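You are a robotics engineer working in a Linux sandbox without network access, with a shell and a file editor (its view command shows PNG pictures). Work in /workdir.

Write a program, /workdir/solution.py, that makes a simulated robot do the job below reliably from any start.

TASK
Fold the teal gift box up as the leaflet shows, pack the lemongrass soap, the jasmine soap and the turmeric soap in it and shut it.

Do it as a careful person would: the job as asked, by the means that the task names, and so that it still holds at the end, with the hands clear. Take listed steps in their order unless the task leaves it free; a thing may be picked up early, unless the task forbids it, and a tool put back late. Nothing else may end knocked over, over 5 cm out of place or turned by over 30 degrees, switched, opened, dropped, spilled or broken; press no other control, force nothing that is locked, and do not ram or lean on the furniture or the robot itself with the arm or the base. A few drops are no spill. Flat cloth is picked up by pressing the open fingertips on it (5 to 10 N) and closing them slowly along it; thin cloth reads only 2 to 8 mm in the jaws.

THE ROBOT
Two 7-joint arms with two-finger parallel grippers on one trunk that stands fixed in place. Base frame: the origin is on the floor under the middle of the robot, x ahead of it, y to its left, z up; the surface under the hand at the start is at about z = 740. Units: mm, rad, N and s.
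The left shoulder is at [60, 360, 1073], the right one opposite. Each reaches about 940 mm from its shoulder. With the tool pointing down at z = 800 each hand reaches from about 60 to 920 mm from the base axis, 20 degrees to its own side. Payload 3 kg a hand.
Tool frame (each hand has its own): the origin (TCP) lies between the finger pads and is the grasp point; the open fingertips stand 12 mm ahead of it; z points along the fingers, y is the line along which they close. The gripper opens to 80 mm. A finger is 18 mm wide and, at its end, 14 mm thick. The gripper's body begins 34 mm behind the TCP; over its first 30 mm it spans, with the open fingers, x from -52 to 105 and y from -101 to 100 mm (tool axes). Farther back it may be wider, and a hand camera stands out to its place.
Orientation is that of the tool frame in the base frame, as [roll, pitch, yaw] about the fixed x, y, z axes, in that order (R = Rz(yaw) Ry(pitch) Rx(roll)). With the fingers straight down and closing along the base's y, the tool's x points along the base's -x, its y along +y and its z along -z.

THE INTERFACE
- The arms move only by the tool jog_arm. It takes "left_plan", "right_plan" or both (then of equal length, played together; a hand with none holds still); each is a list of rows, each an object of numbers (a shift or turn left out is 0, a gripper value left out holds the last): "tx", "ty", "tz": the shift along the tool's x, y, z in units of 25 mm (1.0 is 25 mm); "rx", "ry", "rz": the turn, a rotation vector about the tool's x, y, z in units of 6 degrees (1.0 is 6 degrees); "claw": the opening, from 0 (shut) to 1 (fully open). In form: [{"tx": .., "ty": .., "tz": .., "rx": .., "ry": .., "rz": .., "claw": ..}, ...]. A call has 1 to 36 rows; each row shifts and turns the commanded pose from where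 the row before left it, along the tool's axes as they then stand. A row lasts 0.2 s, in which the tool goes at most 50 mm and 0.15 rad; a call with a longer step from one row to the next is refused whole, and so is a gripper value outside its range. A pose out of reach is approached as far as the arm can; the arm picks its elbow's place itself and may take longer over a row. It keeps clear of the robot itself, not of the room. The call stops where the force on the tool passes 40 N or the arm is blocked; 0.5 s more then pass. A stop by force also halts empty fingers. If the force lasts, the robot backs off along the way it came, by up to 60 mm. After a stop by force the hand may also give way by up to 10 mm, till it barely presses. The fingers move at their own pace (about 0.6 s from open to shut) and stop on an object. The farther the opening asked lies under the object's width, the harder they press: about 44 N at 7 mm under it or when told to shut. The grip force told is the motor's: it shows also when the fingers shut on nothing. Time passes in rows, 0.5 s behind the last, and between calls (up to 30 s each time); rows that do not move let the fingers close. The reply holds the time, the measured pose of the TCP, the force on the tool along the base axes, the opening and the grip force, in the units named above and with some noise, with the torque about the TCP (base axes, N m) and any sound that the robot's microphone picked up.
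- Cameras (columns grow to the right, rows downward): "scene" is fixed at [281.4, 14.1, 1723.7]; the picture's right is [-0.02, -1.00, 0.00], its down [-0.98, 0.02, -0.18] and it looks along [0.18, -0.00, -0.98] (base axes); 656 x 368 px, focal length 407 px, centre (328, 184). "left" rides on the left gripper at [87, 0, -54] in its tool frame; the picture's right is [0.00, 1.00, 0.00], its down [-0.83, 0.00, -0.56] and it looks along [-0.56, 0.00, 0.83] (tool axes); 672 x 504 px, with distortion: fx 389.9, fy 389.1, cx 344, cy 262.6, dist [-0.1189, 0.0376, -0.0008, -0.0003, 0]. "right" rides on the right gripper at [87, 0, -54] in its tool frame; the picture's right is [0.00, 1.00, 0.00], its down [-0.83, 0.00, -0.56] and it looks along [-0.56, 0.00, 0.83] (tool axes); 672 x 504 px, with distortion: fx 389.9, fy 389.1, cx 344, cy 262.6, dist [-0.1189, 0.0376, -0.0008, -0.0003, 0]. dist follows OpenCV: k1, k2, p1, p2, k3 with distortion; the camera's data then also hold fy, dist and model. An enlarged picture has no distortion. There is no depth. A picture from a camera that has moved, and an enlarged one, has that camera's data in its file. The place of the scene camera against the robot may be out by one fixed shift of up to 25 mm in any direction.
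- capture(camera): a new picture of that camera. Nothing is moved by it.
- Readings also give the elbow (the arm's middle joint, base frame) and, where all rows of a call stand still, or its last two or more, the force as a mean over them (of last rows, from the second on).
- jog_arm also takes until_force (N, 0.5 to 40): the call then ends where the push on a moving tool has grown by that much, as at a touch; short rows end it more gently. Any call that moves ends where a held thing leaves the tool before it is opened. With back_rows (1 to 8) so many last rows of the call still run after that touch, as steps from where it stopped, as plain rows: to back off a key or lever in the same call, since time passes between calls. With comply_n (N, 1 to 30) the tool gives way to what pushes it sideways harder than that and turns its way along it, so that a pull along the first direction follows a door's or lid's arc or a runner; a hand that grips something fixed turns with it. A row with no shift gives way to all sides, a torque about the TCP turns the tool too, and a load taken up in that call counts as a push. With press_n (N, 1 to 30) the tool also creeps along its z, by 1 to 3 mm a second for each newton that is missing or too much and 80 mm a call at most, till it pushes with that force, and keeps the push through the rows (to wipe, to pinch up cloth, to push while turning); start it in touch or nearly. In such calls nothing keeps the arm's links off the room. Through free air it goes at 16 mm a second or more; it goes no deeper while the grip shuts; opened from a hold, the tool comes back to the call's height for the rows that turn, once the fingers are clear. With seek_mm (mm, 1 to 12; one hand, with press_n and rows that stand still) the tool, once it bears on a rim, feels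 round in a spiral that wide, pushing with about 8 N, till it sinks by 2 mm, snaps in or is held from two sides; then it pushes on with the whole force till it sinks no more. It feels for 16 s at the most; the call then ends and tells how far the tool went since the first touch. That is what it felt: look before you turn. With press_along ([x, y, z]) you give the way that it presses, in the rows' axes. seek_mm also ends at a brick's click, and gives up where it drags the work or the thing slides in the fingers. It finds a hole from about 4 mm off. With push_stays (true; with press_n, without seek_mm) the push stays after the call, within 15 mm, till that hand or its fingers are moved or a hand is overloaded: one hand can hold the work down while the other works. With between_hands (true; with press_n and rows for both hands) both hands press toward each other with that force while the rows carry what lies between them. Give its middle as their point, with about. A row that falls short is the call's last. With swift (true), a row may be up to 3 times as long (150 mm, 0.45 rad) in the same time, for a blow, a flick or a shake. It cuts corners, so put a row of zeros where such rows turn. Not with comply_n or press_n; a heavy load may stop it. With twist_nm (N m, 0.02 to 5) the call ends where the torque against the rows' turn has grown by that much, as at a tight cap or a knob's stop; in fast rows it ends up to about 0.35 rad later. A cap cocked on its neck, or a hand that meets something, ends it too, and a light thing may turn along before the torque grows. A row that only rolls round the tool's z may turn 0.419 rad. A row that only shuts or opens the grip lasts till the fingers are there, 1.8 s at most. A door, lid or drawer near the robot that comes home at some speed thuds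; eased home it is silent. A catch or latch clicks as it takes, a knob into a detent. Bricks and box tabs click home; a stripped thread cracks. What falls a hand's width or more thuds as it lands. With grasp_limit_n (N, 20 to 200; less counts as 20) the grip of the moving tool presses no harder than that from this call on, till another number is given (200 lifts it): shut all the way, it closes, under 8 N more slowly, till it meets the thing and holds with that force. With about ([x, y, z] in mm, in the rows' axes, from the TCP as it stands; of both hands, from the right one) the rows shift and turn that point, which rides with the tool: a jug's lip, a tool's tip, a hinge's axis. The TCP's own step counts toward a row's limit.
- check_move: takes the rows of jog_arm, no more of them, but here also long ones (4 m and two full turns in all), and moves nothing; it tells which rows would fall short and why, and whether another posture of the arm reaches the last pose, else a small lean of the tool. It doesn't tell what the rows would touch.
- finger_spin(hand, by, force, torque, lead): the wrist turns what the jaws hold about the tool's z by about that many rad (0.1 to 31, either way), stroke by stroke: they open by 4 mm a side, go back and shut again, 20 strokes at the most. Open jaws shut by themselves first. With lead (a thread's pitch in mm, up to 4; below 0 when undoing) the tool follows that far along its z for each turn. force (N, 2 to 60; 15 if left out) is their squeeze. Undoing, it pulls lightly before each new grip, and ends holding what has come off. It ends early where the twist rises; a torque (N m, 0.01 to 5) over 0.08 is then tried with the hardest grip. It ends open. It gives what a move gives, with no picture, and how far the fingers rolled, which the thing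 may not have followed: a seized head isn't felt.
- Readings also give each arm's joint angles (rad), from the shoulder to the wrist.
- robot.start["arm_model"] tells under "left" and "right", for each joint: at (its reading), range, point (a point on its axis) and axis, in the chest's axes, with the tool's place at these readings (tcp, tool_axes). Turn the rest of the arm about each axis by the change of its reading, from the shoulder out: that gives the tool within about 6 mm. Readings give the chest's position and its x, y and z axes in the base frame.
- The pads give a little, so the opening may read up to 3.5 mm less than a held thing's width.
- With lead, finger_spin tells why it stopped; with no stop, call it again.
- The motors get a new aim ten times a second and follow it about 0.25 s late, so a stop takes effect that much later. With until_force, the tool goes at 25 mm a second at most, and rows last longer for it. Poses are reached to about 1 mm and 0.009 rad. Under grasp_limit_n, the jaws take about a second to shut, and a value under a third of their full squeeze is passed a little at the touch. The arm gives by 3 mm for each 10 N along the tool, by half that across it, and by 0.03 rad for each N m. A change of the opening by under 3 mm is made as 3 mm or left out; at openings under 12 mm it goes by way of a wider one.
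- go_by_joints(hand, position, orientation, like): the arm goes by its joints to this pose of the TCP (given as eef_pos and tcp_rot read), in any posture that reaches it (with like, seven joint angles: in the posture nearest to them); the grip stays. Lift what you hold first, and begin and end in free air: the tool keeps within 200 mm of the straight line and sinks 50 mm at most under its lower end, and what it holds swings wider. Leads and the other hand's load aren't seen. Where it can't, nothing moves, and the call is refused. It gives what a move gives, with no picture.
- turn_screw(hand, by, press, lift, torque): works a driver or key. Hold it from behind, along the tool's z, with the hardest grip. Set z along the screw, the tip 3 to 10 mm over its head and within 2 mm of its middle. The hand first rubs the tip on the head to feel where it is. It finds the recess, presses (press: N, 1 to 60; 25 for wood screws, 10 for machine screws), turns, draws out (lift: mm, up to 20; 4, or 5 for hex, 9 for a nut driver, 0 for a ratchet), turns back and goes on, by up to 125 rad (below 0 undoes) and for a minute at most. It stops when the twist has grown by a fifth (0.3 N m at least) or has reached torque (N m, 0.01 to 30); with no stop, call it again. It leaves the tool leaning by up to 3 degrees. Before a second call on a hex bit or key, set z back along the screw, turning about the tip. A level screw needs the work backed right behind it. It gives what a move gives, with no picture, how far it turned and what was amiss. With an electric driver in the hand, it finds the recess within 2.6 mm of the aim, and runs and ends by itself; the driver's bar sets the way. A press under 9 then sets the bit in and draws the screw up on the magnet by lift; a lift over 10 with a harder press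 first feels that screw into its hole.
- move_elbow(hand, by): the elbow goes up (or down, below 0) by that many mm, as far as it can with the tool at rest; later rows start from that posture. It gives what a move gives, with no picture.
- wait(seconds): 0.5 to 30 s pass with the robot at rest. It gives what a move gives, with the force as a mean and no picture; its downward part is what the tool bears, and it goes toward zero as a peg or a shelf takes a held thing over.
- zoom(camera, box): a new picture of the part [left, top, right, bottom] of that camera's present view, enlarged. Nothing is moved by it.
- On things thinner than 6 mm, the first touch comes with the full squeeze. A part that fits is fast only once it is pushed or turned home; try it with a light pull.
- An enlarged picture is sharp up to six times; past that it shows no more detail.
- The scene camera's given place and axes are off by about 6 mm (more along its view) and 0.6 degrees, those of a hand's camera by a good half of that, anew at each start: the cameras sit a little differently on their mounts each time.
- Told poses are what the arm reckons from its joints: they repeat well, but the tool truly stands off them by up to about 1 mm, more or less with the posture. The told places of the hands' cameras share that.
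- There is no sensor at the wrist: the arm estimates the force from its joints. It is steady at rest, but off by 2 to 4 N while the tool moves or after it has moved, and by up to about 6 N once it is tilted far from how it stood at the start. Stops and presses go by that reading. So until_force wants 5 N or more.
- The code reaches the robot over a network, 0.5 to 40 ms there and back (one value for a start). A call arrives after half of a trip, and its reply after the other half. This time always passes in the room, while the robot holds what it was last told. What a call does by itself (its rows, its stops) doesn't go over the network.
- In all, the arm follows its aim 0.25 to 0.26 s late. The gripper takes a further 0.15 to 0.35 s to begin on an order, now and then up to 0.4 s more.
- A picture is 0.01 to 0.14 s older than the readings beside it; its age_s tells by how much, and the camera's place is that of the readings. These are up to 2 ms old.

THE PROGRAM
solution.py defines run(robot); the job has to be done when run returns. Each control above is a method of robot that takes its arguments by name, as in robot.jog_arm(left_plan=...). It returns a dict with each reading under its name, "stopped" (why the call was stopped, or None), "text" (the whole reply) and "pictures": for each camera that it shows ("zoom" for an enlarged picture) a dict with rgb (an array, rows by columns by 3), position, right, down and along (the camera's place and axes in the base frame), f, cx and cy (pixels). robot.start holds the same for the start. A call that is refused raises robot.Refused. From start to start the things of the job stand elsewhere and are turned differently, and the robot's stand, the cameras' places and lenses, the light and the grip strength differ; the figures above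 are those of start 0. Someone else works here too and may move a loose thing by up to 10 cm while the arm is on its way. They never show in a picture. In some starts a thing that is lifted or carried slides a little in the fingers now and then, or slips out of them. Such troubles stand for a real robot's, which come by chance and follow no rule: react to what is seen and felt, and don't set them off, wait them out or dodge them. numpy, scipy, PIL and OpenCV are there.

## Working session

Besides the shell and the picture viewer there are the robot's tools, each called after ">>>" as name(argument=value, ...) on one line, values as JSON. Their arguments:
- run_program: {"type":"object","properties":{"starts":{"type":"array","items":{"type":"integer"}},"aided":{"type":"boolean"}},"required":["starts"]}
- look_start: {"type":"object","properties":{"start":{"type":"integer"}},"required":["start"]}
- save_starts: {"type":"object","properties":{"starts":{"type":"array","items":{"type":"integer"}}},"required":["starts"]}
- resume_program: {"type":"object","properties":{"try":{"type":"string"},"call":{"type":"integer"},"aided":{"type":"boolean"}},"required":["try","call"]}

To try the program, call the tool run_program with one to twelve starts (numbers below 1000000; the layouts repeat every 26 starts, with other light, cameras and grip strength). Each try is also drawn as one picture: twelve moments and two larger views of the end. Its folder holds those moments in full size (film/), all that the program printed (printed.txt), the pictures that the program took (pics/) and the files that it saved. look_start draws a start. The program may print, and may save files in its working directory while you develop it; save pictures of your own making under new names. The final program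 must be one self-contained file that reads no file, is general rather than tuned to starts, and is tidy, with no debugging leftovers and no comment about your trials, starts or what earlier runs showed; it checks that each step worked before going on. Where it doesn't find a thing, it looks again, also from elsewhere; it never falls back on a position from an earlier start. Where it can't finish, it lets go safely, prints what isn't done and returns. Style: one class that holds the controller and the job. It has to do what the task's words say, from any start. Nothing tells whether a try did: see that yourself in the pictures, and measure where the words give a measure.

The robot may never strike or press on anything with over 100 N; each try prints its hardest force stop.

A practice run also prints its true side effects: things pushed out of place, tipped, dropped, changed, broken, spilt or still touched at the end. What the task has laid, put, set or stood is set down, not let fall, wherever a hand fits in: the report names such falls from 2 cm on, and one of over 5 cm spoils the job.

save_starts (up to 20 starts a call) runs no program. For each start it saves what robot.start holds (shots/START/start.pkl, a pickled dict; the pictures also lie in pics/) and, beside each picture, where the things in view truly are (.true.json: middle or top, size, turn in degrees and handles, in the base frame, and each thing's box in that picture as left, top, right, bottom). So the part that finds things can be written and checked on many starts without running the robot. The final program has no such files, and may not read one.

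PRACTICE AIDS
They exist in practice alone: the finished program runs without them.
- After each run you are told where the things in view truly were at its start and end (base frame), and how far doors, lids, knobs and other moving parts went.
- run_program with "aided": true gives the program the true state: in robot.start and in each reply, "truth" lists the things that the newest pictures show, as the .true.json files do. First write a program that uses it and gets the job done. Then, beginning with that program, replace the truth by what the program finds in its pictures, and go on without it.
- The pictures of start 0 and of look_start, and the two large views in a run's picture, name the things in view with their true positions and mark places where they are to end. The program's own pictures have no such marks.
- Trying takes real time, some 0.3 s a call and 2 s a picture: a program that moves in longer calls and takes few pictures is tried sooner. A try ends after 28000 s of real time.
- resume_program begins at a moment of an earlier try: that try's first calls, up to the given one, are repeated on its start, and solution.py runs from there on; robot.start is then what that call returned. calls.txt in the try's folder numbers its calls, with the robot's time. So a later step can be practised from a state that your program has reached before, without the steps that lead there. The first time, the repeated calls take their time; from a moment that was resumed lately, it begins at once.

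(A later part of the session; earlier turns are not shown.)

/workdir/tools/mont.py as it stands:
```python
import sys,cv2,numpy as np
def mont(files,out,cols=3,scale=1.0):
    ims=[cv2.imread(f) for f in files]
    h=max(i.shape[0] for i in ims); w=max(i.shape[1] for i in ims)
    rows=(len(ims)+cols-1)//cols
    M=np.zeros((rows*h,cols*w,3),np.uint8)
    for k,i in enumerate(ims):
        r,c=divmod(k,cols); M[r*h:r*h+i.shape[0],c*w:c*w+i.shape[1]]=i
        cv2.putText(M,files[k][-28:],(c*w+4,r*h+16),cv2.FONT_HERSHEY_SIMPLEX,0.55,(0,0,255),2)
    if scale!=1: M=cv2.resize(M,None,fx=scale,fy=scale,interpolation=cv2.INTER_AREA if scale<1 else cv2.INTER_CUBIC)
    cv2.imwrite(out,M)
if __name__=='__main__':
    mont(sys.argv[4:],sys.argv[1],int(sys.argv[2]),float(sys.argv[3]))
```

>>> resume_program(try="028_start12", call=74, aided=true)

```text
start 12: the program ran to its end; ended at 259 s after 7 calls; force stops 0; side effects: none; picture: runs/030_start12/film.png
truly, at the start (base frame, mm): teal gift box middle [514.0, -57.0, 741.0], turned -76.0 degrees; lemongrass soap middle [485.0, 247.0, 752.0], turned -11.0 degrees; teal gift box inside top [515.0, -57.0, 743.0], turned -76.0 degrees; jasmine soap middle [645.0, 323.0, 752.0], turned -120.0 degrees; turmeric soap middle [412.0, -336.0, 752.0], turned -154.0 degrees; teal gift box right side middle [541.0, -170.0, 741.0], turned to 0.0 degrees (shut 90.0, open 0.0); teal gift box right back ear middle [619.0, -151.0, 741.0], turned to 0.0 degrees (shut 90.0, open 0.0); teal gift box right front ear middle [461.0, -189.0, 741.0], turned to 0.0 degrees (shut 90.0, open 0.0); teal gift box back wall middle [593.0, -38.0, 741.0], turned to -0.0 degrees (shut 90.0, open 0.0); teal gift box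 front wall middle [435.0, -76.0, 741.0], turned to -0.0 degrees (shut 90.0, open 0.0); teal gift box right lid wing middle [694.0, -123.0, 741.0], turned to 0.0 degrees (shut 90.0, open 0.0); teal gift box wall top middle [412.0, -82.0, 741.0], turned to -0.0 degrees (shut 90.0, open 0.0); teal gift box lid middle [667.0, -20.0, 741.0], turned to -0.0 degrees (shut 90.0, open 0.0); teal gift box inner wall middle [391.0, -87.0, 741.0], turned to 0.0 degrees (shut 90.0, open 0.0); teal gift box left back ear middle [565.0, 74.0, 741.0], turned to 0.0 degrees (shut 90.0, open 0.0); teal gift box left lid wing middle [644.0, 83.0, 741.0], turned to 0.0 degrees (shut 90.0, open 0.0)
truly, at the end (base frame, mm): teal gift box middle [515.0, -59.0, 742.0], turned -76.0 degrees; lemongrass soap middle [485.0, 247.0, 752.0], turned -11.0 degrees; teal gift box inside top [517.0, -58.0, 743.0], turned -76.0 degrees; jasmine soap middle [645.0, 323.0, 752.0], turned -120.0 degrees; teal gift box right front ear middle [476.0, -143.0, 762.0], turned to 89.5 degrees (shut 90.0, open 0.0); teal gift box wall top middle [458.0, -73.0, 781.0], turned to 79.9 degrees (shut 90.0, open 0.0); teal gift box inner wall middle [462.0, -72.0, 763.0], turned to 98.8 degrees (shut 90.0, open 0.0); teal gift box front wall middle [455.0, -73.0, 761.0], turned to 89.3 degrees (shut 90.0, open 0.0); teal gift box right side middle [538.0, -153.0, 761.0], turned to 88.3 degrees (shut 90.0, open 0.0); teal gift box left back ear middle [555.0, 28.0, 761.0], turned to 85.6 degrees (shut 90.0, open 0.0); teal gift box left side middle [492.0, 36.0, 761.0], turned to 88.3 degrees (shut 90.0, open 0.0); teal gift box right back ear middle [591.0, -117.0, 761.0], turned to 85.1 degrees (shut 90.0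, open 0.0); teal gift box left lid wing middle [645.0, 83.0, 742.0], turned to 0.0 degrees (shut 90.0, open 0.0); teal gift box back wall middle [594.0, -39.0, 741.0], turned to -0.0 degrees (shut 90.0, open 0.0); teal gift box lid middle [668.0, -21.0, 741.0], turned to 0.0 degrees (shut 90.0, open 0.0); teal gift box right lid wing middle [696.0, -124.0, 742.0], turned to 0.1 degrees (shut 90.0, open 0.0)
truly, parts that move: teal gift box right side turns from 90 (shut) to 0 (open) degrees: 0 at the start, 0 to 90 on the way, 88.3 at the end; teal gift box right back ear turns from 90 (shut) to 0 (open) degrees: 0 at the start, 0 to 85.2 on the way, 85.1 at the end; teal gift box right front ear turns from 90 (shut) to 0 (open) degrees: 0 at the start, 0 to 89.6 on the way, 89.5 at the end; teal gift box back wall turns from 90 (shut) to 0 (open) degrees: -0 at the start, -0.2 to 0.1 on the way, -0 at the end; teal gift box front wall turns from 90 (shut) to 0 (open) degrees: -0 at the start, -0 to 90 on the way, 89.3 at the end; teal gift box right lid wing turns from 90 (shut) to 0 (open) degrees: 0 at the start, 0 to 0.1 on the way, 0.1 at the end; teal gift box wall top turns from 90 (shut) to 0 (open) degrees: -0 at the start, -0 to 97.9 on the way, 79.9 at the end; teal gift box lid turns from 90 (shut) to 0 (open) degrees: -0 at the start, -0 to -0 on the way, 0 at the end
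2 248s w: R[-58.5 -56.2 5.4] F[-0.9 0.4 3.6] w9 s58 box[-0.0 0.4 2.0] y0 t0 RFE90 FW90 IW109 WT71 RS88 LBE86 LS88 RBE85
     {'FW': 89.9, 'WT': 71.3, 'IW': 108.8, 'RS': 88.2, 'RFE': 89.5} 20.8 9.3
3 250s z2: R[-58.4 -56.1 5.3] F[-2.3 -1.2 11.8] w9 s58 box[-0.0 0.4 2.0] y0 t0 RFE90 FW90 IW109 WT72 RS88 LBE86 LS88 RBE85
     {'FW': 89.9, 'WT': 71.6, 'IW': 108.6, 'RS': 88.2, 'RFE': 89.5} 21.4 9.3
4 251s z0: R[-58.3 -56.0 5.2] F[-2.9 -2.0 16.3] w9 s58 box[-0.0 0.4 2.0] y0 t0 RFE90 FW90 IW108 WT73 RS88 LBE86 LS88 RBE85
     {'FW': 89.8, 'WT': 72.6, 'IW': 107.6, 'RS': 88.2, 'RFE': 89.5} 20.9 9.3
5 253s z-2: R[-58.3 -56.2 4.4] F[-4.9 -3.2 21.7] w9 s58 box[-0.0 0.4 2.0] y0 t0 RFE90 FW90 IW101 WT80 RS88 LBE86 LS88 RBE85
     {'FW': 89.5, 'WT': 79.9, 'IW': 100.6, 'RS': 88.3, 'RFE': 89.5} 20.6 9.3
   TEXT ['heard: click, click']
6 254s z-4: R[-58.2 -56.1 4.2] F[-2.8 -2.8 25.1] w9 s58 box[-0.0 0.4 2.0] y0 t0 RFE90 FW90 IW100 WT80 RS88 LBE86 LS88 RBE85
     {'FW': 89.5, 'WT': 80.3, 'IW': 100.2, 'RS': 88.3, 'RFE': 89.5} 20.9 9.3
7 257s open: R[-58.9 -56.3 4.1] F[0.1 0.9 1.9] w20 s58 box[-1.2 -0.4 2.0] y0 t0 RFE90 FW89 IW99 WT80 RS88 LBE86 LS88 RBE85
     {'FW': 89.3, 'WT': 79.9, 'IW': 98.8, 'RS': 88.3, 'RFE': 89.5} 0.0 20.5
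8 259s end: R[-59.1 -55.8 68.8] F[-0.6 1.0 -0.4] w20 s57 box[-1.2 -0.4 2.0] y0 t0 RFE90 FW89 IW99 WT80 RS88 LBE86 LS88 RBE85
     {'FW': 89.3, 'WT': 79.9, 'IW': 98.8, 'RS': 88.3, 'RFE': 89.5} 0.0 20.5
```

```bash
cd /workdir; ls runs/030_start12/film; python3 tools/mont.py v/m.png 2 1.2 runs/030_start12/film/00*.png $(ls runs/030_start12/film/* | tail -1)
```

```text
00_231s.png
01_231s.png
02_244s.png
03_244s.png
04_244s.png
05_244s.png
06_257s.png
07_257s.png
08_257s.png
09_257s.png
10_259s.png
11_259s.png
```

View /workdir/v/m.png

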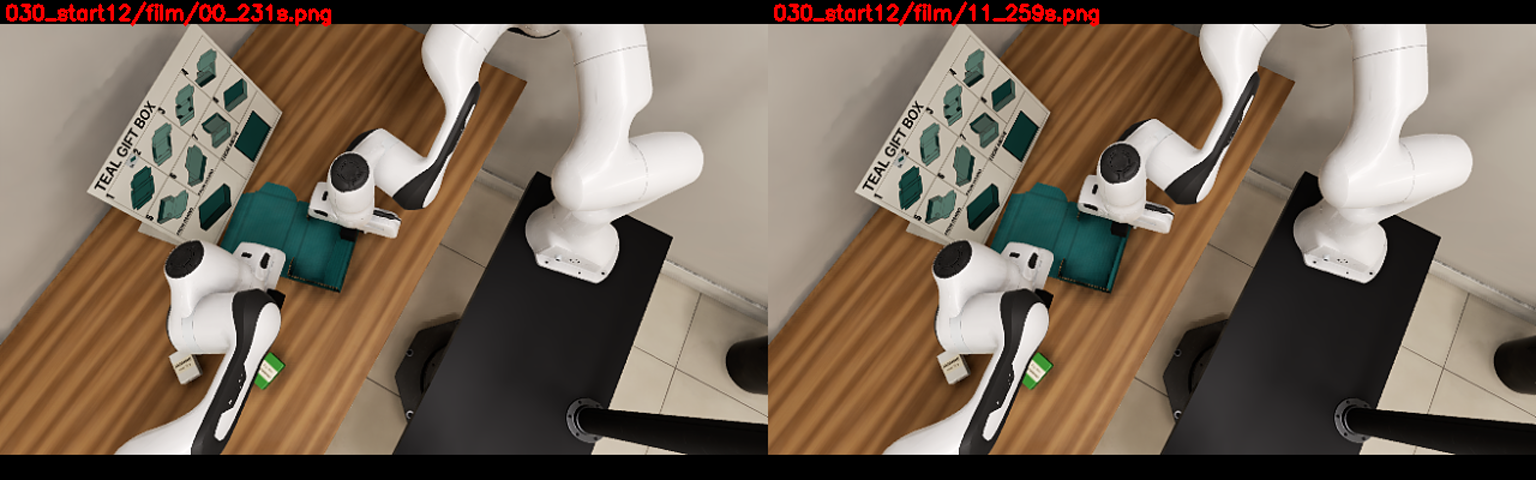

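View /workdir/v/ortho.png

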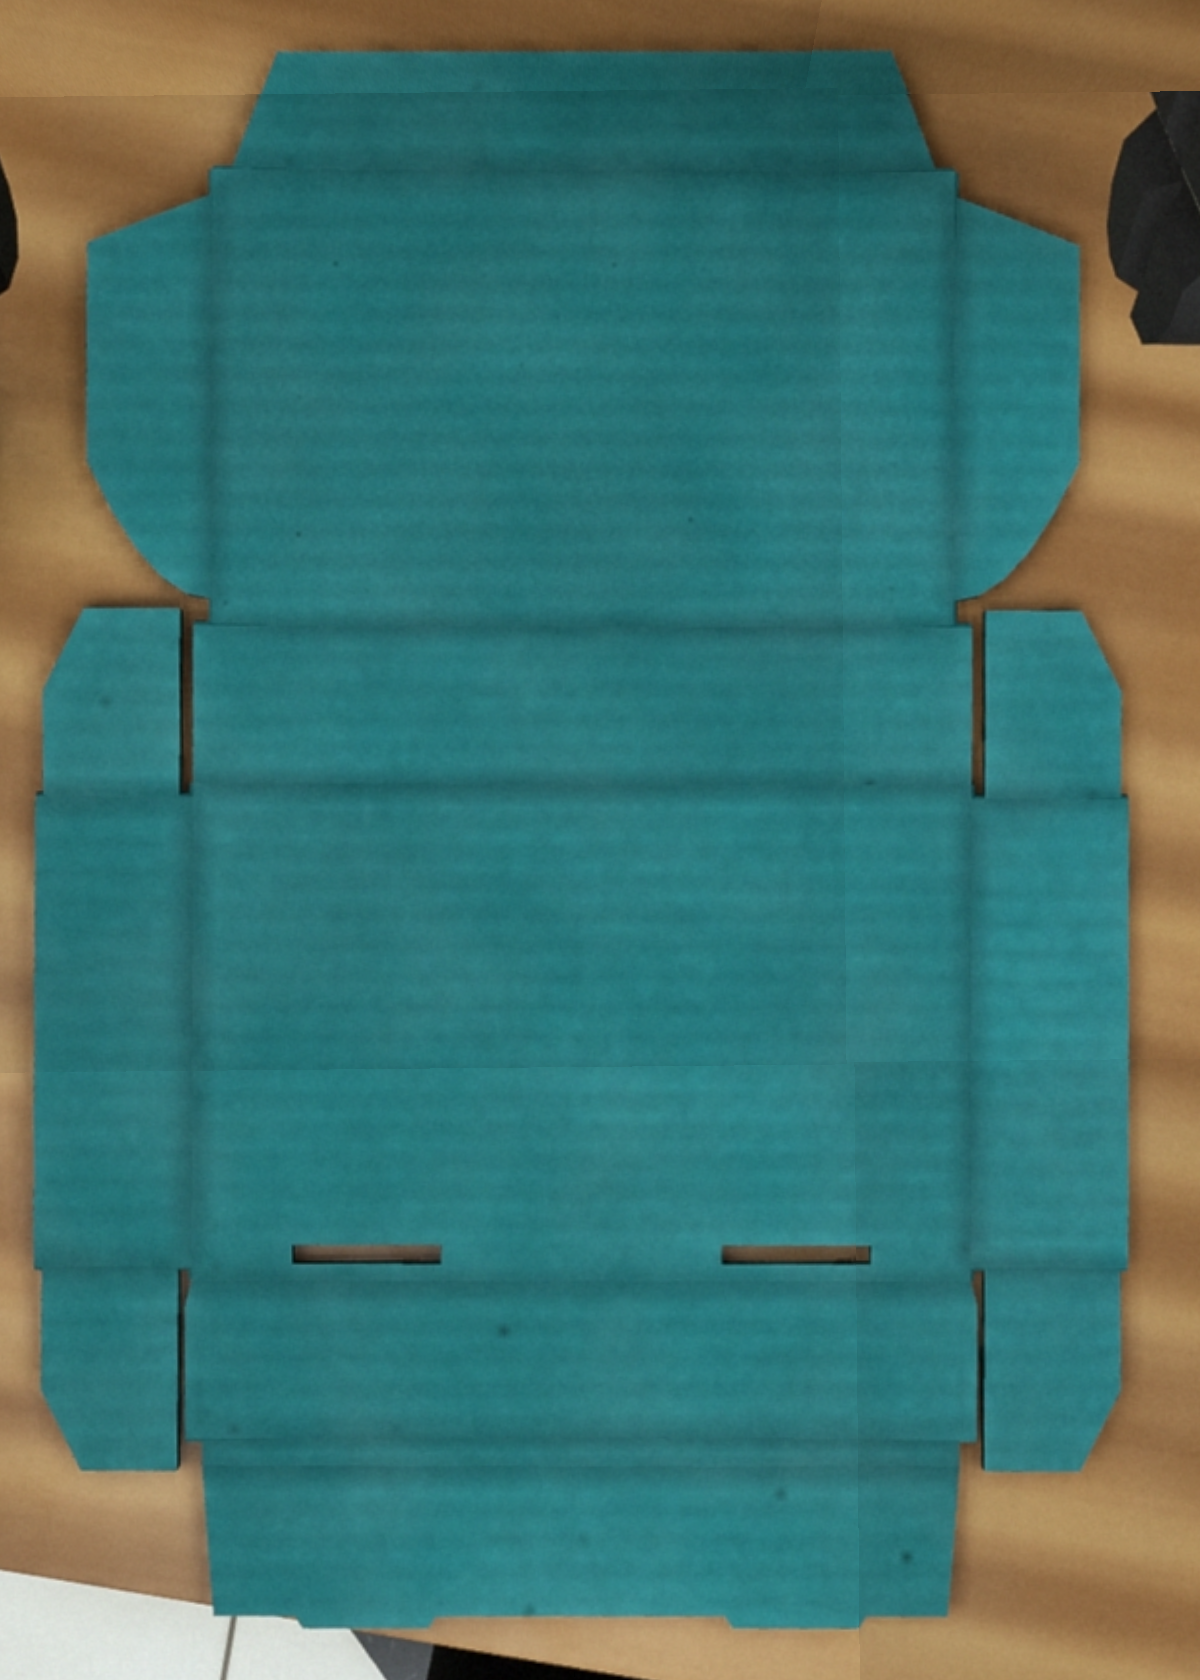

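```bash
cd /workdir; ls; ls runs | tail -40; cat tools/dev.py
```

```text
pics
runs
shots
solution.py
start0
tools
v
003_start0
004_start0
005_start0
006_start0
007_start0
008_start0
009_start0
010_start0
011_start0
012_start0
013_start0
014_start0
015_start0
016_start0
017_start0
018_start0
019_start0
020_start0
021_start12
022_start12
023_start12
024_start12
025_start12
026_start12
027_start12
028_start12
029_start12
030_start12
import numpy as np, os, sys, time, pickle
from scipy.spatial.transform import Rotation as Rot
import fk as FK
D=np.diag([-1.,1,-1])
def RY(a): return Rot.from_euler('y',a,degrees=True).as_matrix()
def RZ(a): return Rot.from_euler('z',a,degrees=True).as_matrix()
def RX(a): return Rot.from_euler('x',a,degrees=True).as_matrix()
def sd(a): return np.sin(np.radians(a))
def cd(a): return np.cos(np.radians(a))
TIP=12.4
SHORT={'right side':'RS','left side':'LS','right front ear':'RFE','left front ear':'LFE','right back ear':'RBE','left back ear':'LBE','front wall':'FW','wall top':'WT','inner wall':'IW','back wall':'BW','lid':'LID','right lid wing':'RW','left lid wing':'LW','lid flap':'FL'}
class Dev:
    """poses are of the fingertip middle, in the box frame (u back, v left, z over table)"""
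    strict=True
    def __init__(s,robot):
        s.robot=robot; s.r=robot.start; s.cmd={}; s.ang={}; s.box=None; s.soap={}
        s.sync('left'); s.sync('right'); s.note(s.r); s.fix()
    def note(s,r):
        s.seen=set()
        for t in r.get('truth',[]):
            n=t['name']
            if n=='teal gift box': s.box=t
            elif 'now' in t: s.ang[SHORT[n[14:]]]=t['now']; s.seen.add(SHORT[n[14:]])
            elif 'soap' in n: s.soap[n.split()[0]]=t
    def fix(s,o=None,yaw=None):
        s.o=np.array([*(o if o is not None else s.box['centre'][:2]),740.]); s.yaw=s.box['yaw']+90 if yaw is None else yaw; s.B=RZ(s.yaw)
    def meas(s,h):
        R=Rot.from_euler('xyz',s.r[h+'_tcp_rot']).as_matrix(); return np.array(s.r[h+'_eef_pos'],float),R
    def sync(s,h): s.cmd[h]=s.meas(h)
    def tip(s,h,cmd=False):
        p,R=s.cmd[h] if cmd else s.meas(h); return s.B.T@(p+TIP*R[:,2]-s.o)
    def ori(s,h): return s.B.T@s.cmd[h][1]
    def W(s,p,R):
        R=s.B@R; return s.o+s.B@np.array(p,float)-TIP*R[:,2],R
    def plan(s,h,wps,step,ang=0.14):
        out=[]; p0,R0=s.cmd[h]
        for w in wps:
            if isinstance(w,dict):
                out.append((p0,R0,w.get('claw'))); continue
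            p1,R1=s.W(w[0],w[1]); claw=w[2] if len(w)>2 else None
            rv=Rot.from_matrix(R0.T@R1).as_rotvec()
            n=int(max(1,np.ceil(np.linalg.norm(p1-p0)/(w[3] if len(w)>3 else step)-1e-6),np.ceil(np.linalg.norm(rv)/ang)))
            t0=p0+TIP*R0[:,2]; t1=p1+TIP*R1[:,2]
            for i in range(1,n+1):
                R=R0@Rot.from_rotvec(rv*i/n).as_matrix(); out.append((t0+(t1-t0)*i/n-TIP*R[:,2],R,claw))
            p0,R0=p1,R1
        return out
    def go(s,left=None,right=None,step=35,**kw):
        P={h:s.plan(h,w,step) for h,w in (('left',left),('right',right)) if w}
        n=max(len(p) for p in P.values())
        for h in P: P[h]+=[(P[h][-1][0],P[h][-1][1],None)]*(n-len(P[h]))
        a=-36
        while a+36<n:
            a+=36
            args={}; before=dict(s.cmd)
            for h in P:
                rows=[]; p0,R0=s.cmd[h]
                for p,R,c in P[h][a:a+36]:
                    t=R0.T@(p-p0)/25; w=np.degrees(Rot.from_matrix(R0.T@R).as_rotvec())/6
                    d={k:float(x) for k,x in zip(('tx','ty','tz','rx','ry','rz'),[*t,*w]) if abs(x)>1e-7}
                    if c is not None: d['claw']=float(c)/80
                    rows.append(d); p0,R0=p,R
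                args[h+'_plan']=rows; s.cmd[h]=(p0,R0)
            s.r=s.robot.jog_arm(**args,**kw); s.note(s.r)
            short=[l for l in s.r['text'].split('\n') if 'out of reach' in l]
            if short: print('   SHORT',short); s.show('short'); raise SystemExit('short')
            if s.r['stopped'] and 'held thing' in s.r['stopped']:
                import re; k=int(re.search(r'row (\d+)',s.r['stopped']).group(1)); print('   (held thing left, row %d)'%k)
                for h in P: s.sync(h)
                a=a+k-1-36; continue
            if s.r['stopped'] and s.strict: print('   STOP',s.r['stopped']); s.show('stop'); raise SystemExit('stop')
            if s.r['stopped'] or 'press_n' in kw or 'comply_n' in kw:
                if s.r['stopped']: print('   STOP',s.r['stopped'][11:90].replace('the force on the tool ',''))
                for h in P: s.cmd[h]=(s.meas(h)[0],s.cmd[h][1] if np.allclose(before[h][1],s.cmd[h][1],atol=1e-4) else s.meas(h)[1])
                if s.r['stopped']: return False
        ex=[l for l in s.r['text'].split('\n') if not l.startswith(('left','right','clock','chest','stops so'))]
        if ex: print('   TEXT',ex)
        return True
    def mv(s,h,wps,**kw): return s.go(**{h:wps},**kw)
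    def show(s,tag='',parts=None,hands=('left','right')):
        f=lambda x:'['+' '.join('%.1f'%a for a in x)+']'
        o=f"{s.robot._n if hasattr(s.robot,'_n') else ''} {s.r['clock']:.0f}s {tag}: "
        for h in hands:
            o+=f"{h[0].upper()}{f(s.tip(h))} F{f(s.B.T@np.array(s.r[h+'_wrist_force']))} w{s.r[h+'_grip_width']:.0f} s{FK.swivel(h,s.r[h+'_joint angles']):.0f} "
        b=s.box; o+=f"box{f(s.B.T@(np.array(b['centre'])-s.o))} y{b['yaw']+90-s.yaw:.0f} t{b['tilt']} "
        o+=' '.join(f"{k}={v:.0f}{'' if k in s.seen else '?'}" for k,v in s.ang.items() if (k in parts if parts else abs(v)>0.6))
        print(o.replace('=',''))
    def snap(s,cam='scene',at=(0,0,20),half=190):
        c=s.robot.start['pictures']['scene'] if 'scene' in s.robot.start.get('pictures',{}) else None
        if c is None: c=s.robot.capture(camera='scene')['pictures']['scene']; s.robot.start.setdefault('pictures',{})['scene']=c
        d=s.o+s.B@np.array(at,float)-c['position']; z=d@c['along']; x=c['f']*(d@c['right'])/z+c['cx']; y=c['f']*(d@c['down'])/z+c['cy']; k=half*c['f']/z
        return s.robot.zoom(camera='scene',box=[int(max(0,x-k)),int(max(0,y-k*.6)),int(min(656,x+k)),int(min(368,y+k*.6))])

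# hand model: boxes (lo,hi) in a frame at the fingertip middle, x,y tool axes, h = -z
def hand_boxes(w):
    g=w/2
    B=[('body',(-19,-101,46),(19,101,112)),('flange',(-32,-32,98),(32,32,115)),('bump',(-53,-17,55),(-30,17,92)),
       ('cam',(74,-15,62),(106,15,94)),('stalk',(30,-5,80),(78,5,108)),('l7',(-40,-40,112),(40,40,260)),('l7b',(-25,-90,122),(25,0,170))]
    for sg in (1,-1):
        a,b=sorted((sg*g,sg*(g+13.5))); B.append(('tip',(-8.8,a,0),(8.8,b,18)))
        a,b=sorted((sg*(g+6),sg*(g+19))); B.append(('fin',(-10,a,19),(10,b,28)))
        a,b=sorted((sg*(g+10),sg*(g+25))); B.append(('fin',(-11,a,28),(11,b,46)))
    return B
def box_pts(lo,hi,st=8):
    ax=[np.linspace(l,h,max(2,int(np.ceil((h-l)/st))+1)) for l,h in zip(lo,hi)]
    G=np.stack(np.meshgrid(*ax,indexing='ij'),-1).reshape(-1,3)
    k=((G==np.array(lo))|(G==np.array(hi))).sum(1)>=2
    return G[k]
_c={}
def hand_pts(w):
    w=round(w)
    if w not in _c:
        B=hand_boxes(w); P=[box_pts(l,h) for n,l,h in B]
        _c[w]=(np.vstack(P)*[1,1,-1],np.concatenate([[n]*len(p) for (n,_,_),p in zip(B,P)]),B)
    return _c[w]
def hand_gap(a,b):
    best=(1e9,'')
    for (p,R,w),(q,S,x) in ((a,b),(b,a)):
        P,N,_=hand_pts(w); L=((P@R.T+p-q)@S)*[1,1,-1]
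        for n,lo,hi in hand_pts(x)[2]:
            e=np.maximum(np.array(lo)-L,L-np.array(hi)); dd=np.linalg.norm(np.maximum(e,0),axis=1)+np.minimum(e.max(1),0); i=dd.argmin()
            if dd[i]<best[0]: best=(dd[i],N[i]+'/'+n)
    return best
def floor_gap(a):
    p,R,w=a; P,N,_=hand_pts(w); z=(P@R.T+p)[:,2]; z=np.where(N=='tip',1e9,z); return z.min(),N[z.argmin()]
_go=Dev.go
def go(s,left=None,right=None,step=35,**kw):
    P={h:s.plan(h,w,step) if w else [(*s.cmd[h],None)] for h,w in (('left',left),('right',right))}
    w={h:s.r[h+'_grip_width'] for h in P}; worst=(1e9,''); fl=(1e9,'')
    for i in range(max(map(len,P.values()))):
        S=[]
        for h in P:
            p,R,c=P[h][min(i,len(P[h])-1)]
            if c is not None: w[h]=c
            S.append((p+TIP*R[:,2]-[0,0,740],R,w[h])); fl=min(fl,floor_gap(S[-1]))
        if np.linalg.norm(S[0][0]-S[1][0])<330: worst=min(worst,hand_gap(*S))
    if worst[0]<8 or fl[0]<3: print('   CLEARANCE hands %.0f %s floor %.0f %s'%(*worst,*fl))
    if worst[0]<0 or fl[0]<-4: raise SystemExit('collision')
    return _go(s,left,right,step,**kw)
Dev.go=go
def ori(az,tilt=0,lean=None):
    """camera side towards azimuth az (deg from +u towards +v); the wrist leans by tilt towards azimuth lean (default az)"""
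    lean=az if lean is None else lean
    return RZ(lean)@RY(tilt)@RZ(az-lean+180)@D

def P(p,R,step=35,claw=None): return (np.array(p,float),R,claw,step)
def tipdrop(R,w=0):
    return 8*abs(R[2,0])+(w/2+13.5)*abs(R[2,1])
def press(s,h,uv,R,force=22,z0=3,w=0):
    z=z0+tipdrop(R,w); u,v=uv
    for k in range(3):
        ok=s.mv(h,[P((u,v,z+6),R),P((u,v,z+2),R,2),P((u,v,z-.8),R,.6),P((u,v,z-force/3.2),R,2),{},{}])
        if ok: return
Dev.press=press
def up(s,h,dz=10,step=10):
    s.mv(h,[P(s.tip(h)+[0,0,dz],s.ori(h),step)])
Dev.up=up
def wait(s,t): s.r=s.robot.wait(seconds=t); s.note(s.r)
Dev.wait=wait

PIV={'RS':(0,-96.5),'LS':(0,96.5),'FW':(-61.5,0),'BW':(61.5,0)}
FLAT={'WT':((-100.5,0),'FW'),'IW':((-107.5,0),'FW WT'),'LID':((100.5,0),'BW'),'FL':((213.5,0),'BW LID'),'RW':((157.3,-91.85),'BW LID'),'LW':((157.3,91.85),'BW LID'),
      'RFE':((-58.3,-116.8),'RS'),'LFE':((-58.3,116.8),'LS'),'RBE':((58.2,-116.8),'RS'),'LBE':((58.2,116.8),'LS')}
def true_pose(s,truth=None):
    A=[];B=[]
    for t in truth or s.r.get('truth',[]):
        if t['name']=='teal gift box': A.append((0,0)); B.append(t['centre'][:2])
        elif 'now' in t:
            k=SHORT[t['name'][14:]]
            if k in PIV: A.append(PIV[k]); B.append(t['pivot'][:2])
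            elif all(abs(s.ang.get(x,0))<2 for x in FLAT[k][1].split()): A.append(FLAT[k][0]); B.append(t['pivot'][:2])
    if len(A)<3: return s.box['centre'][:2],s.box['yaw']+90
    A=np.array(A,float);B=np.array(B,float); a=A-A.mean(0); b=B-B.mean(0)
    y=np.degrees(np.arctan2((a[:,0]*b[:,1]-a[:,1]*b[:,0]).sum(),(a*b).sum()))
    return B.mean(0)-RZ(y)[:2,:2]@A.mean(0),y
Dev.true_pose=true_pose
def refix(s): s.fix(*s.true_pose())
Dev.refix=refix
def land(s,h,uv,R,z0,depth,w=0,claw=None):
    """z0: height of the surface; returns the height at which the tip came to rest"""
    z=z0+tipdrop(R,w); u,v=uv
    for k in range(3):
        ok=s.mv(h,[P((u,v,z+7),R,claw=claw),P((u,v,z+3),R,2),P((u,v,z-1.2),R,.6)]+([P((u,v,z-depth),R,1.5)] if depth>1.2 else [])+[{},{}])
        if ok: return s.tip(h)[2]
Dev.land=land
def hold(s,h,uv,R,force=22,w=0,claw=None): return s.land(h,uv,R,3,force/3.1,w,claw)
Dev.hold=hold
def travel(s,h,p,R,z=70,claw=None,via=None):
    t=s.tip(h,True); R0=s.ori(h); z=max(z,p[2])
    W=[P((t[0],t[1],max(z,t[2])),R0,20)]
    if via is not None: W.append(P(((t[0]+p[0])/2,(t[1]+p[1])/2,z),via,claw=claw))
    W+=[P((p[0],p[1],z),R,claw=claw),P(p,R,25)]
    return s.mv(h,W)
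Dev.travel=travel
def flat_fold(s,h,H,n,L,R,final,secs,grab=27):
    """H: point of the hinge (u,v); n: outward unit vector; L: width of the panel"""
    H=np.array(H,float); n=np.array(n,float); T=13.5
    pt=lambda a,z,st=6: P((*(H+n*(a+T)),z),R,st)
    s.travel(h,pt(L+6,10)[0],R,claw=0)
    z0=s.land(h,H+n*(L+6+T),R,0,1.2)
    def arc(a,pre,below): return pt((L-pre)*cd(a)+1.5*sd(a),max(z0+.3,z0+1.5+(L-pre)*sd(a)-1.5*cd(a)-below))
    s.mv(h,[pt(L+5,z0+.3),pt(L-3,z0+.3,2),{}]+[arc(a,3,-.3) for a in np.arange(4,41,4)]+[{}]); s.show('lift z0=%.1f'%z0,hands=(h,))
    s.mv(h,[pt(L+5,s.tip(h)[2]-4),pt(L+5,z0+1.5),{}]); s.show('off',hands=())
    def arc2(a):
        if a<=90: return pt(L*cd(a)+1.5*sd(a)-2.5*cd(a)**2,max(z0+1.5,1.5+L*sd(a)-1.5*cd(a)-(L-grab)))
        return pt(grab*cd(a)+1.5*sd(a),1.5+grab*sd(a)-1.5*cd(a))
    s.mv(h,[arc2(a) for a in np.arange(15,final,6)]+[arc2(final),{},{}])
    if secs: s.wait(secs)
    s.show('over %d'%final,hands=(h,))
    s.mv(h,[arc2(a) for a in np.arange(final,90,-12)]+[pt(16,grab+2,8),pt(20,60,15)]); s.show('rest',hands=())
Dev.flat_fold=flat_fold
def ear(s,h,su,sv,R,w,secs,a=36):
    """su: -1 front, +1 back; sv: side"""
    pt=lambda along,inner,z,st=8,claw=None: P((su*(58.2-along),sv*(96.5-inner),z),R,st,claw)
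    W=30; z=16
    s.travel(h,pt(-33,-W/2-13.5-16,z)[0],R,claw=W)
    s.mv(h,[pt(-33,W/2-11,z),pt(a-8.8,W/2-11,z),{}]); s.show('ear in',hands=(h,))
    s.mv(h,[pt(a-8.8,w/2-1.5,z,2,w),{},{},{}])
    if secs: s.wait(secs)
    s.show('ear over',hands=(h,))
    s.mv(h,[pt(a-8.8,W/2-11,z,4,W),{},pt(a-8.8,W/2-11,60,10)]); s.show('ear rest',hands=())
Dev.ear=ear

def posture(s,h,p,R,sw=45):
    p,R=s.W(p,R); q,c=FK.ik(h,p,R,sw,np.array([-.4,.9,1,2.3,-1.3,.7,s.r[h+'_joint angles'][6]])); print('   ik',q.round(2),round(c,2))
    s.r=s.robot.go_by_joints(hand=h,position=p.tolist(),orientation=Rot.from_matrix(R).as_euler('xyz').tolist(),like=q.tolist()); s.note(s.r); s.cmd[h]=(p,R)
Dev.posture=posture
def ear(s,h,su,sv,final,secs,r=33,z=6):
    def pose(th,st=8,back=0,zz=z):
        e=np.array([-cd(th),sd(th)]); n=np.array([-sd(th),-cd(th)])
        turn=np.clip((th-75)/(final-75),0,1)*(180-final)      # hand's long axis from the wall's direction
        y=np.array([cd(turn),sd(turn)]); x=np.array([-y[1],y[0]])
        a,b=r*e+n*(1.5+back+13.5*abs(n@y)+8.8*abs(n@x))
        lean=8*max(0,1-th/75)
        return P((su*(58.2-a),sv*(96.5-b),zz+1.2*(lean/8)),ori(sv*90+su*sv*turn,lean),st)
    w=pose(0,back=16); s.travel(h,w[0],w[1],claw=0)
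    s.mv(h,[pose(a) for a in np.arange(0,61,10)]+[{}]); s.show('ear 60',hands=(h,))
    s.mv(h,[pose(a) for a in np.arange(70,final,10)]+[pose(final),{},{}])
    if secs: s.wait(secs)
    s.show('ear over',hands=(h,))
    s.mv(h,[pose(a) for a in np.arange(final-10,69,-12)]+[pose(70,back=4),pose(70,12,back=8,zz=60)]); s.show('ear rest',hands=())
Dev.ear=ear
def ear(s,h,su,sv,final,secs,r=40,z=21):
    def pose(th,st=8,zz=z,claw=None):
        e=np.array([su*cd(th),-sv*sd(th)])
        return P((su*58.2+r*e[0],sv*96.5+r*e[1],zz),ori(np.degrees(np.arctan2(-e[1],-e[0]))),st,claw)
    w=pose(0); s.travel(h,w[0],w[1],claw=36,via=ori(sv*90))
    s.mv(h,[{'claw':0},{}]); s.show('ear grip',hands=(h,))
    s.mv(h,[pose(a) for a in np.arange(7.5,final,7.5)]+[pose(final),{},{}])
    if secs: s.wait(secs)
    s.show('ear over',hands=(h,))
    s.mv(h,[pose(a) for a in np.arange(final-7.5,87,-7.5)]+[pose(87),{'claw':30},pose(87,12,zz=60)]); s.show('ear rest',hands=())
Dev.ear=ear
def up(s,h,dz=10,step=10):
    s.mv(h,[P(s.tip(h)+[0,0,dz],s.ori(h),step)])
    if np.linalg.norm(s.cmd[h][0]-s.meas(h)[0])>1.5: s.cmd[h]=(s.meas(h)[0],s.cmd[h][1])
Dev.up=up
def dd(a): return np.array([-cd(a),sd(a)])
def front(s,h,V,R):
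    pt=lambda u,z,st=6,w=0,claw=None: P((u-13.5-w/2,V,z),R,st,claw)
    s.travel(h,pt(-153,10)[0],R,claw=0)
    z0=s.land(h,pt(-153,0)[0][:2],R,0,1.2)
    def arc(a,r,below,w=0): return pt(-61.5-r*cd(a)-1.5*sd(a),max(z0+.3,z0+1.5+r*sd(a)-1.5*cd(a)-below),w=w)
    s.mv(h,[pt(-152,z0+.3),pt(-144,z0+.3,2),{}]+[arc(a,82.5-a/15,-.3) for a in [*np.arange(2,20,2),*np.arange(20,57,3)]]+[{}]); s.show('lift z0=%.1f'%z0,hands=(h,))
    W=30
    s.mv(h,[arc(a,min(92,79+(56-a)*.7),6) for a in np.arange(52,9,-6)]+[pt(-154,z0+7,w=W,claw=W),{},{}]); s.show('off',hands=())
    s.mv(h,[arc(a,82.5-a/15,11,W) for a in np.arange(16,69,4)]+[{}]); s.show('68',hands=(h,))
    def on(f,c,r=23.5):
        p=np.array([-61.5,1.5])+39*dd(f)+7*dd(f+.58*c)+r*dd(f+c)+1.5*dd(f+c-90); return pt(p[0],p[1],w=W)
    s.mv(h,[on(*x) for x in ((62,25),(70,28),(77,33),(83,42),(86,55),(86,66),(86,76))]+[{}]); s.show('over',hands=(h,))
    return pt,on,W
Dev.front=front
```

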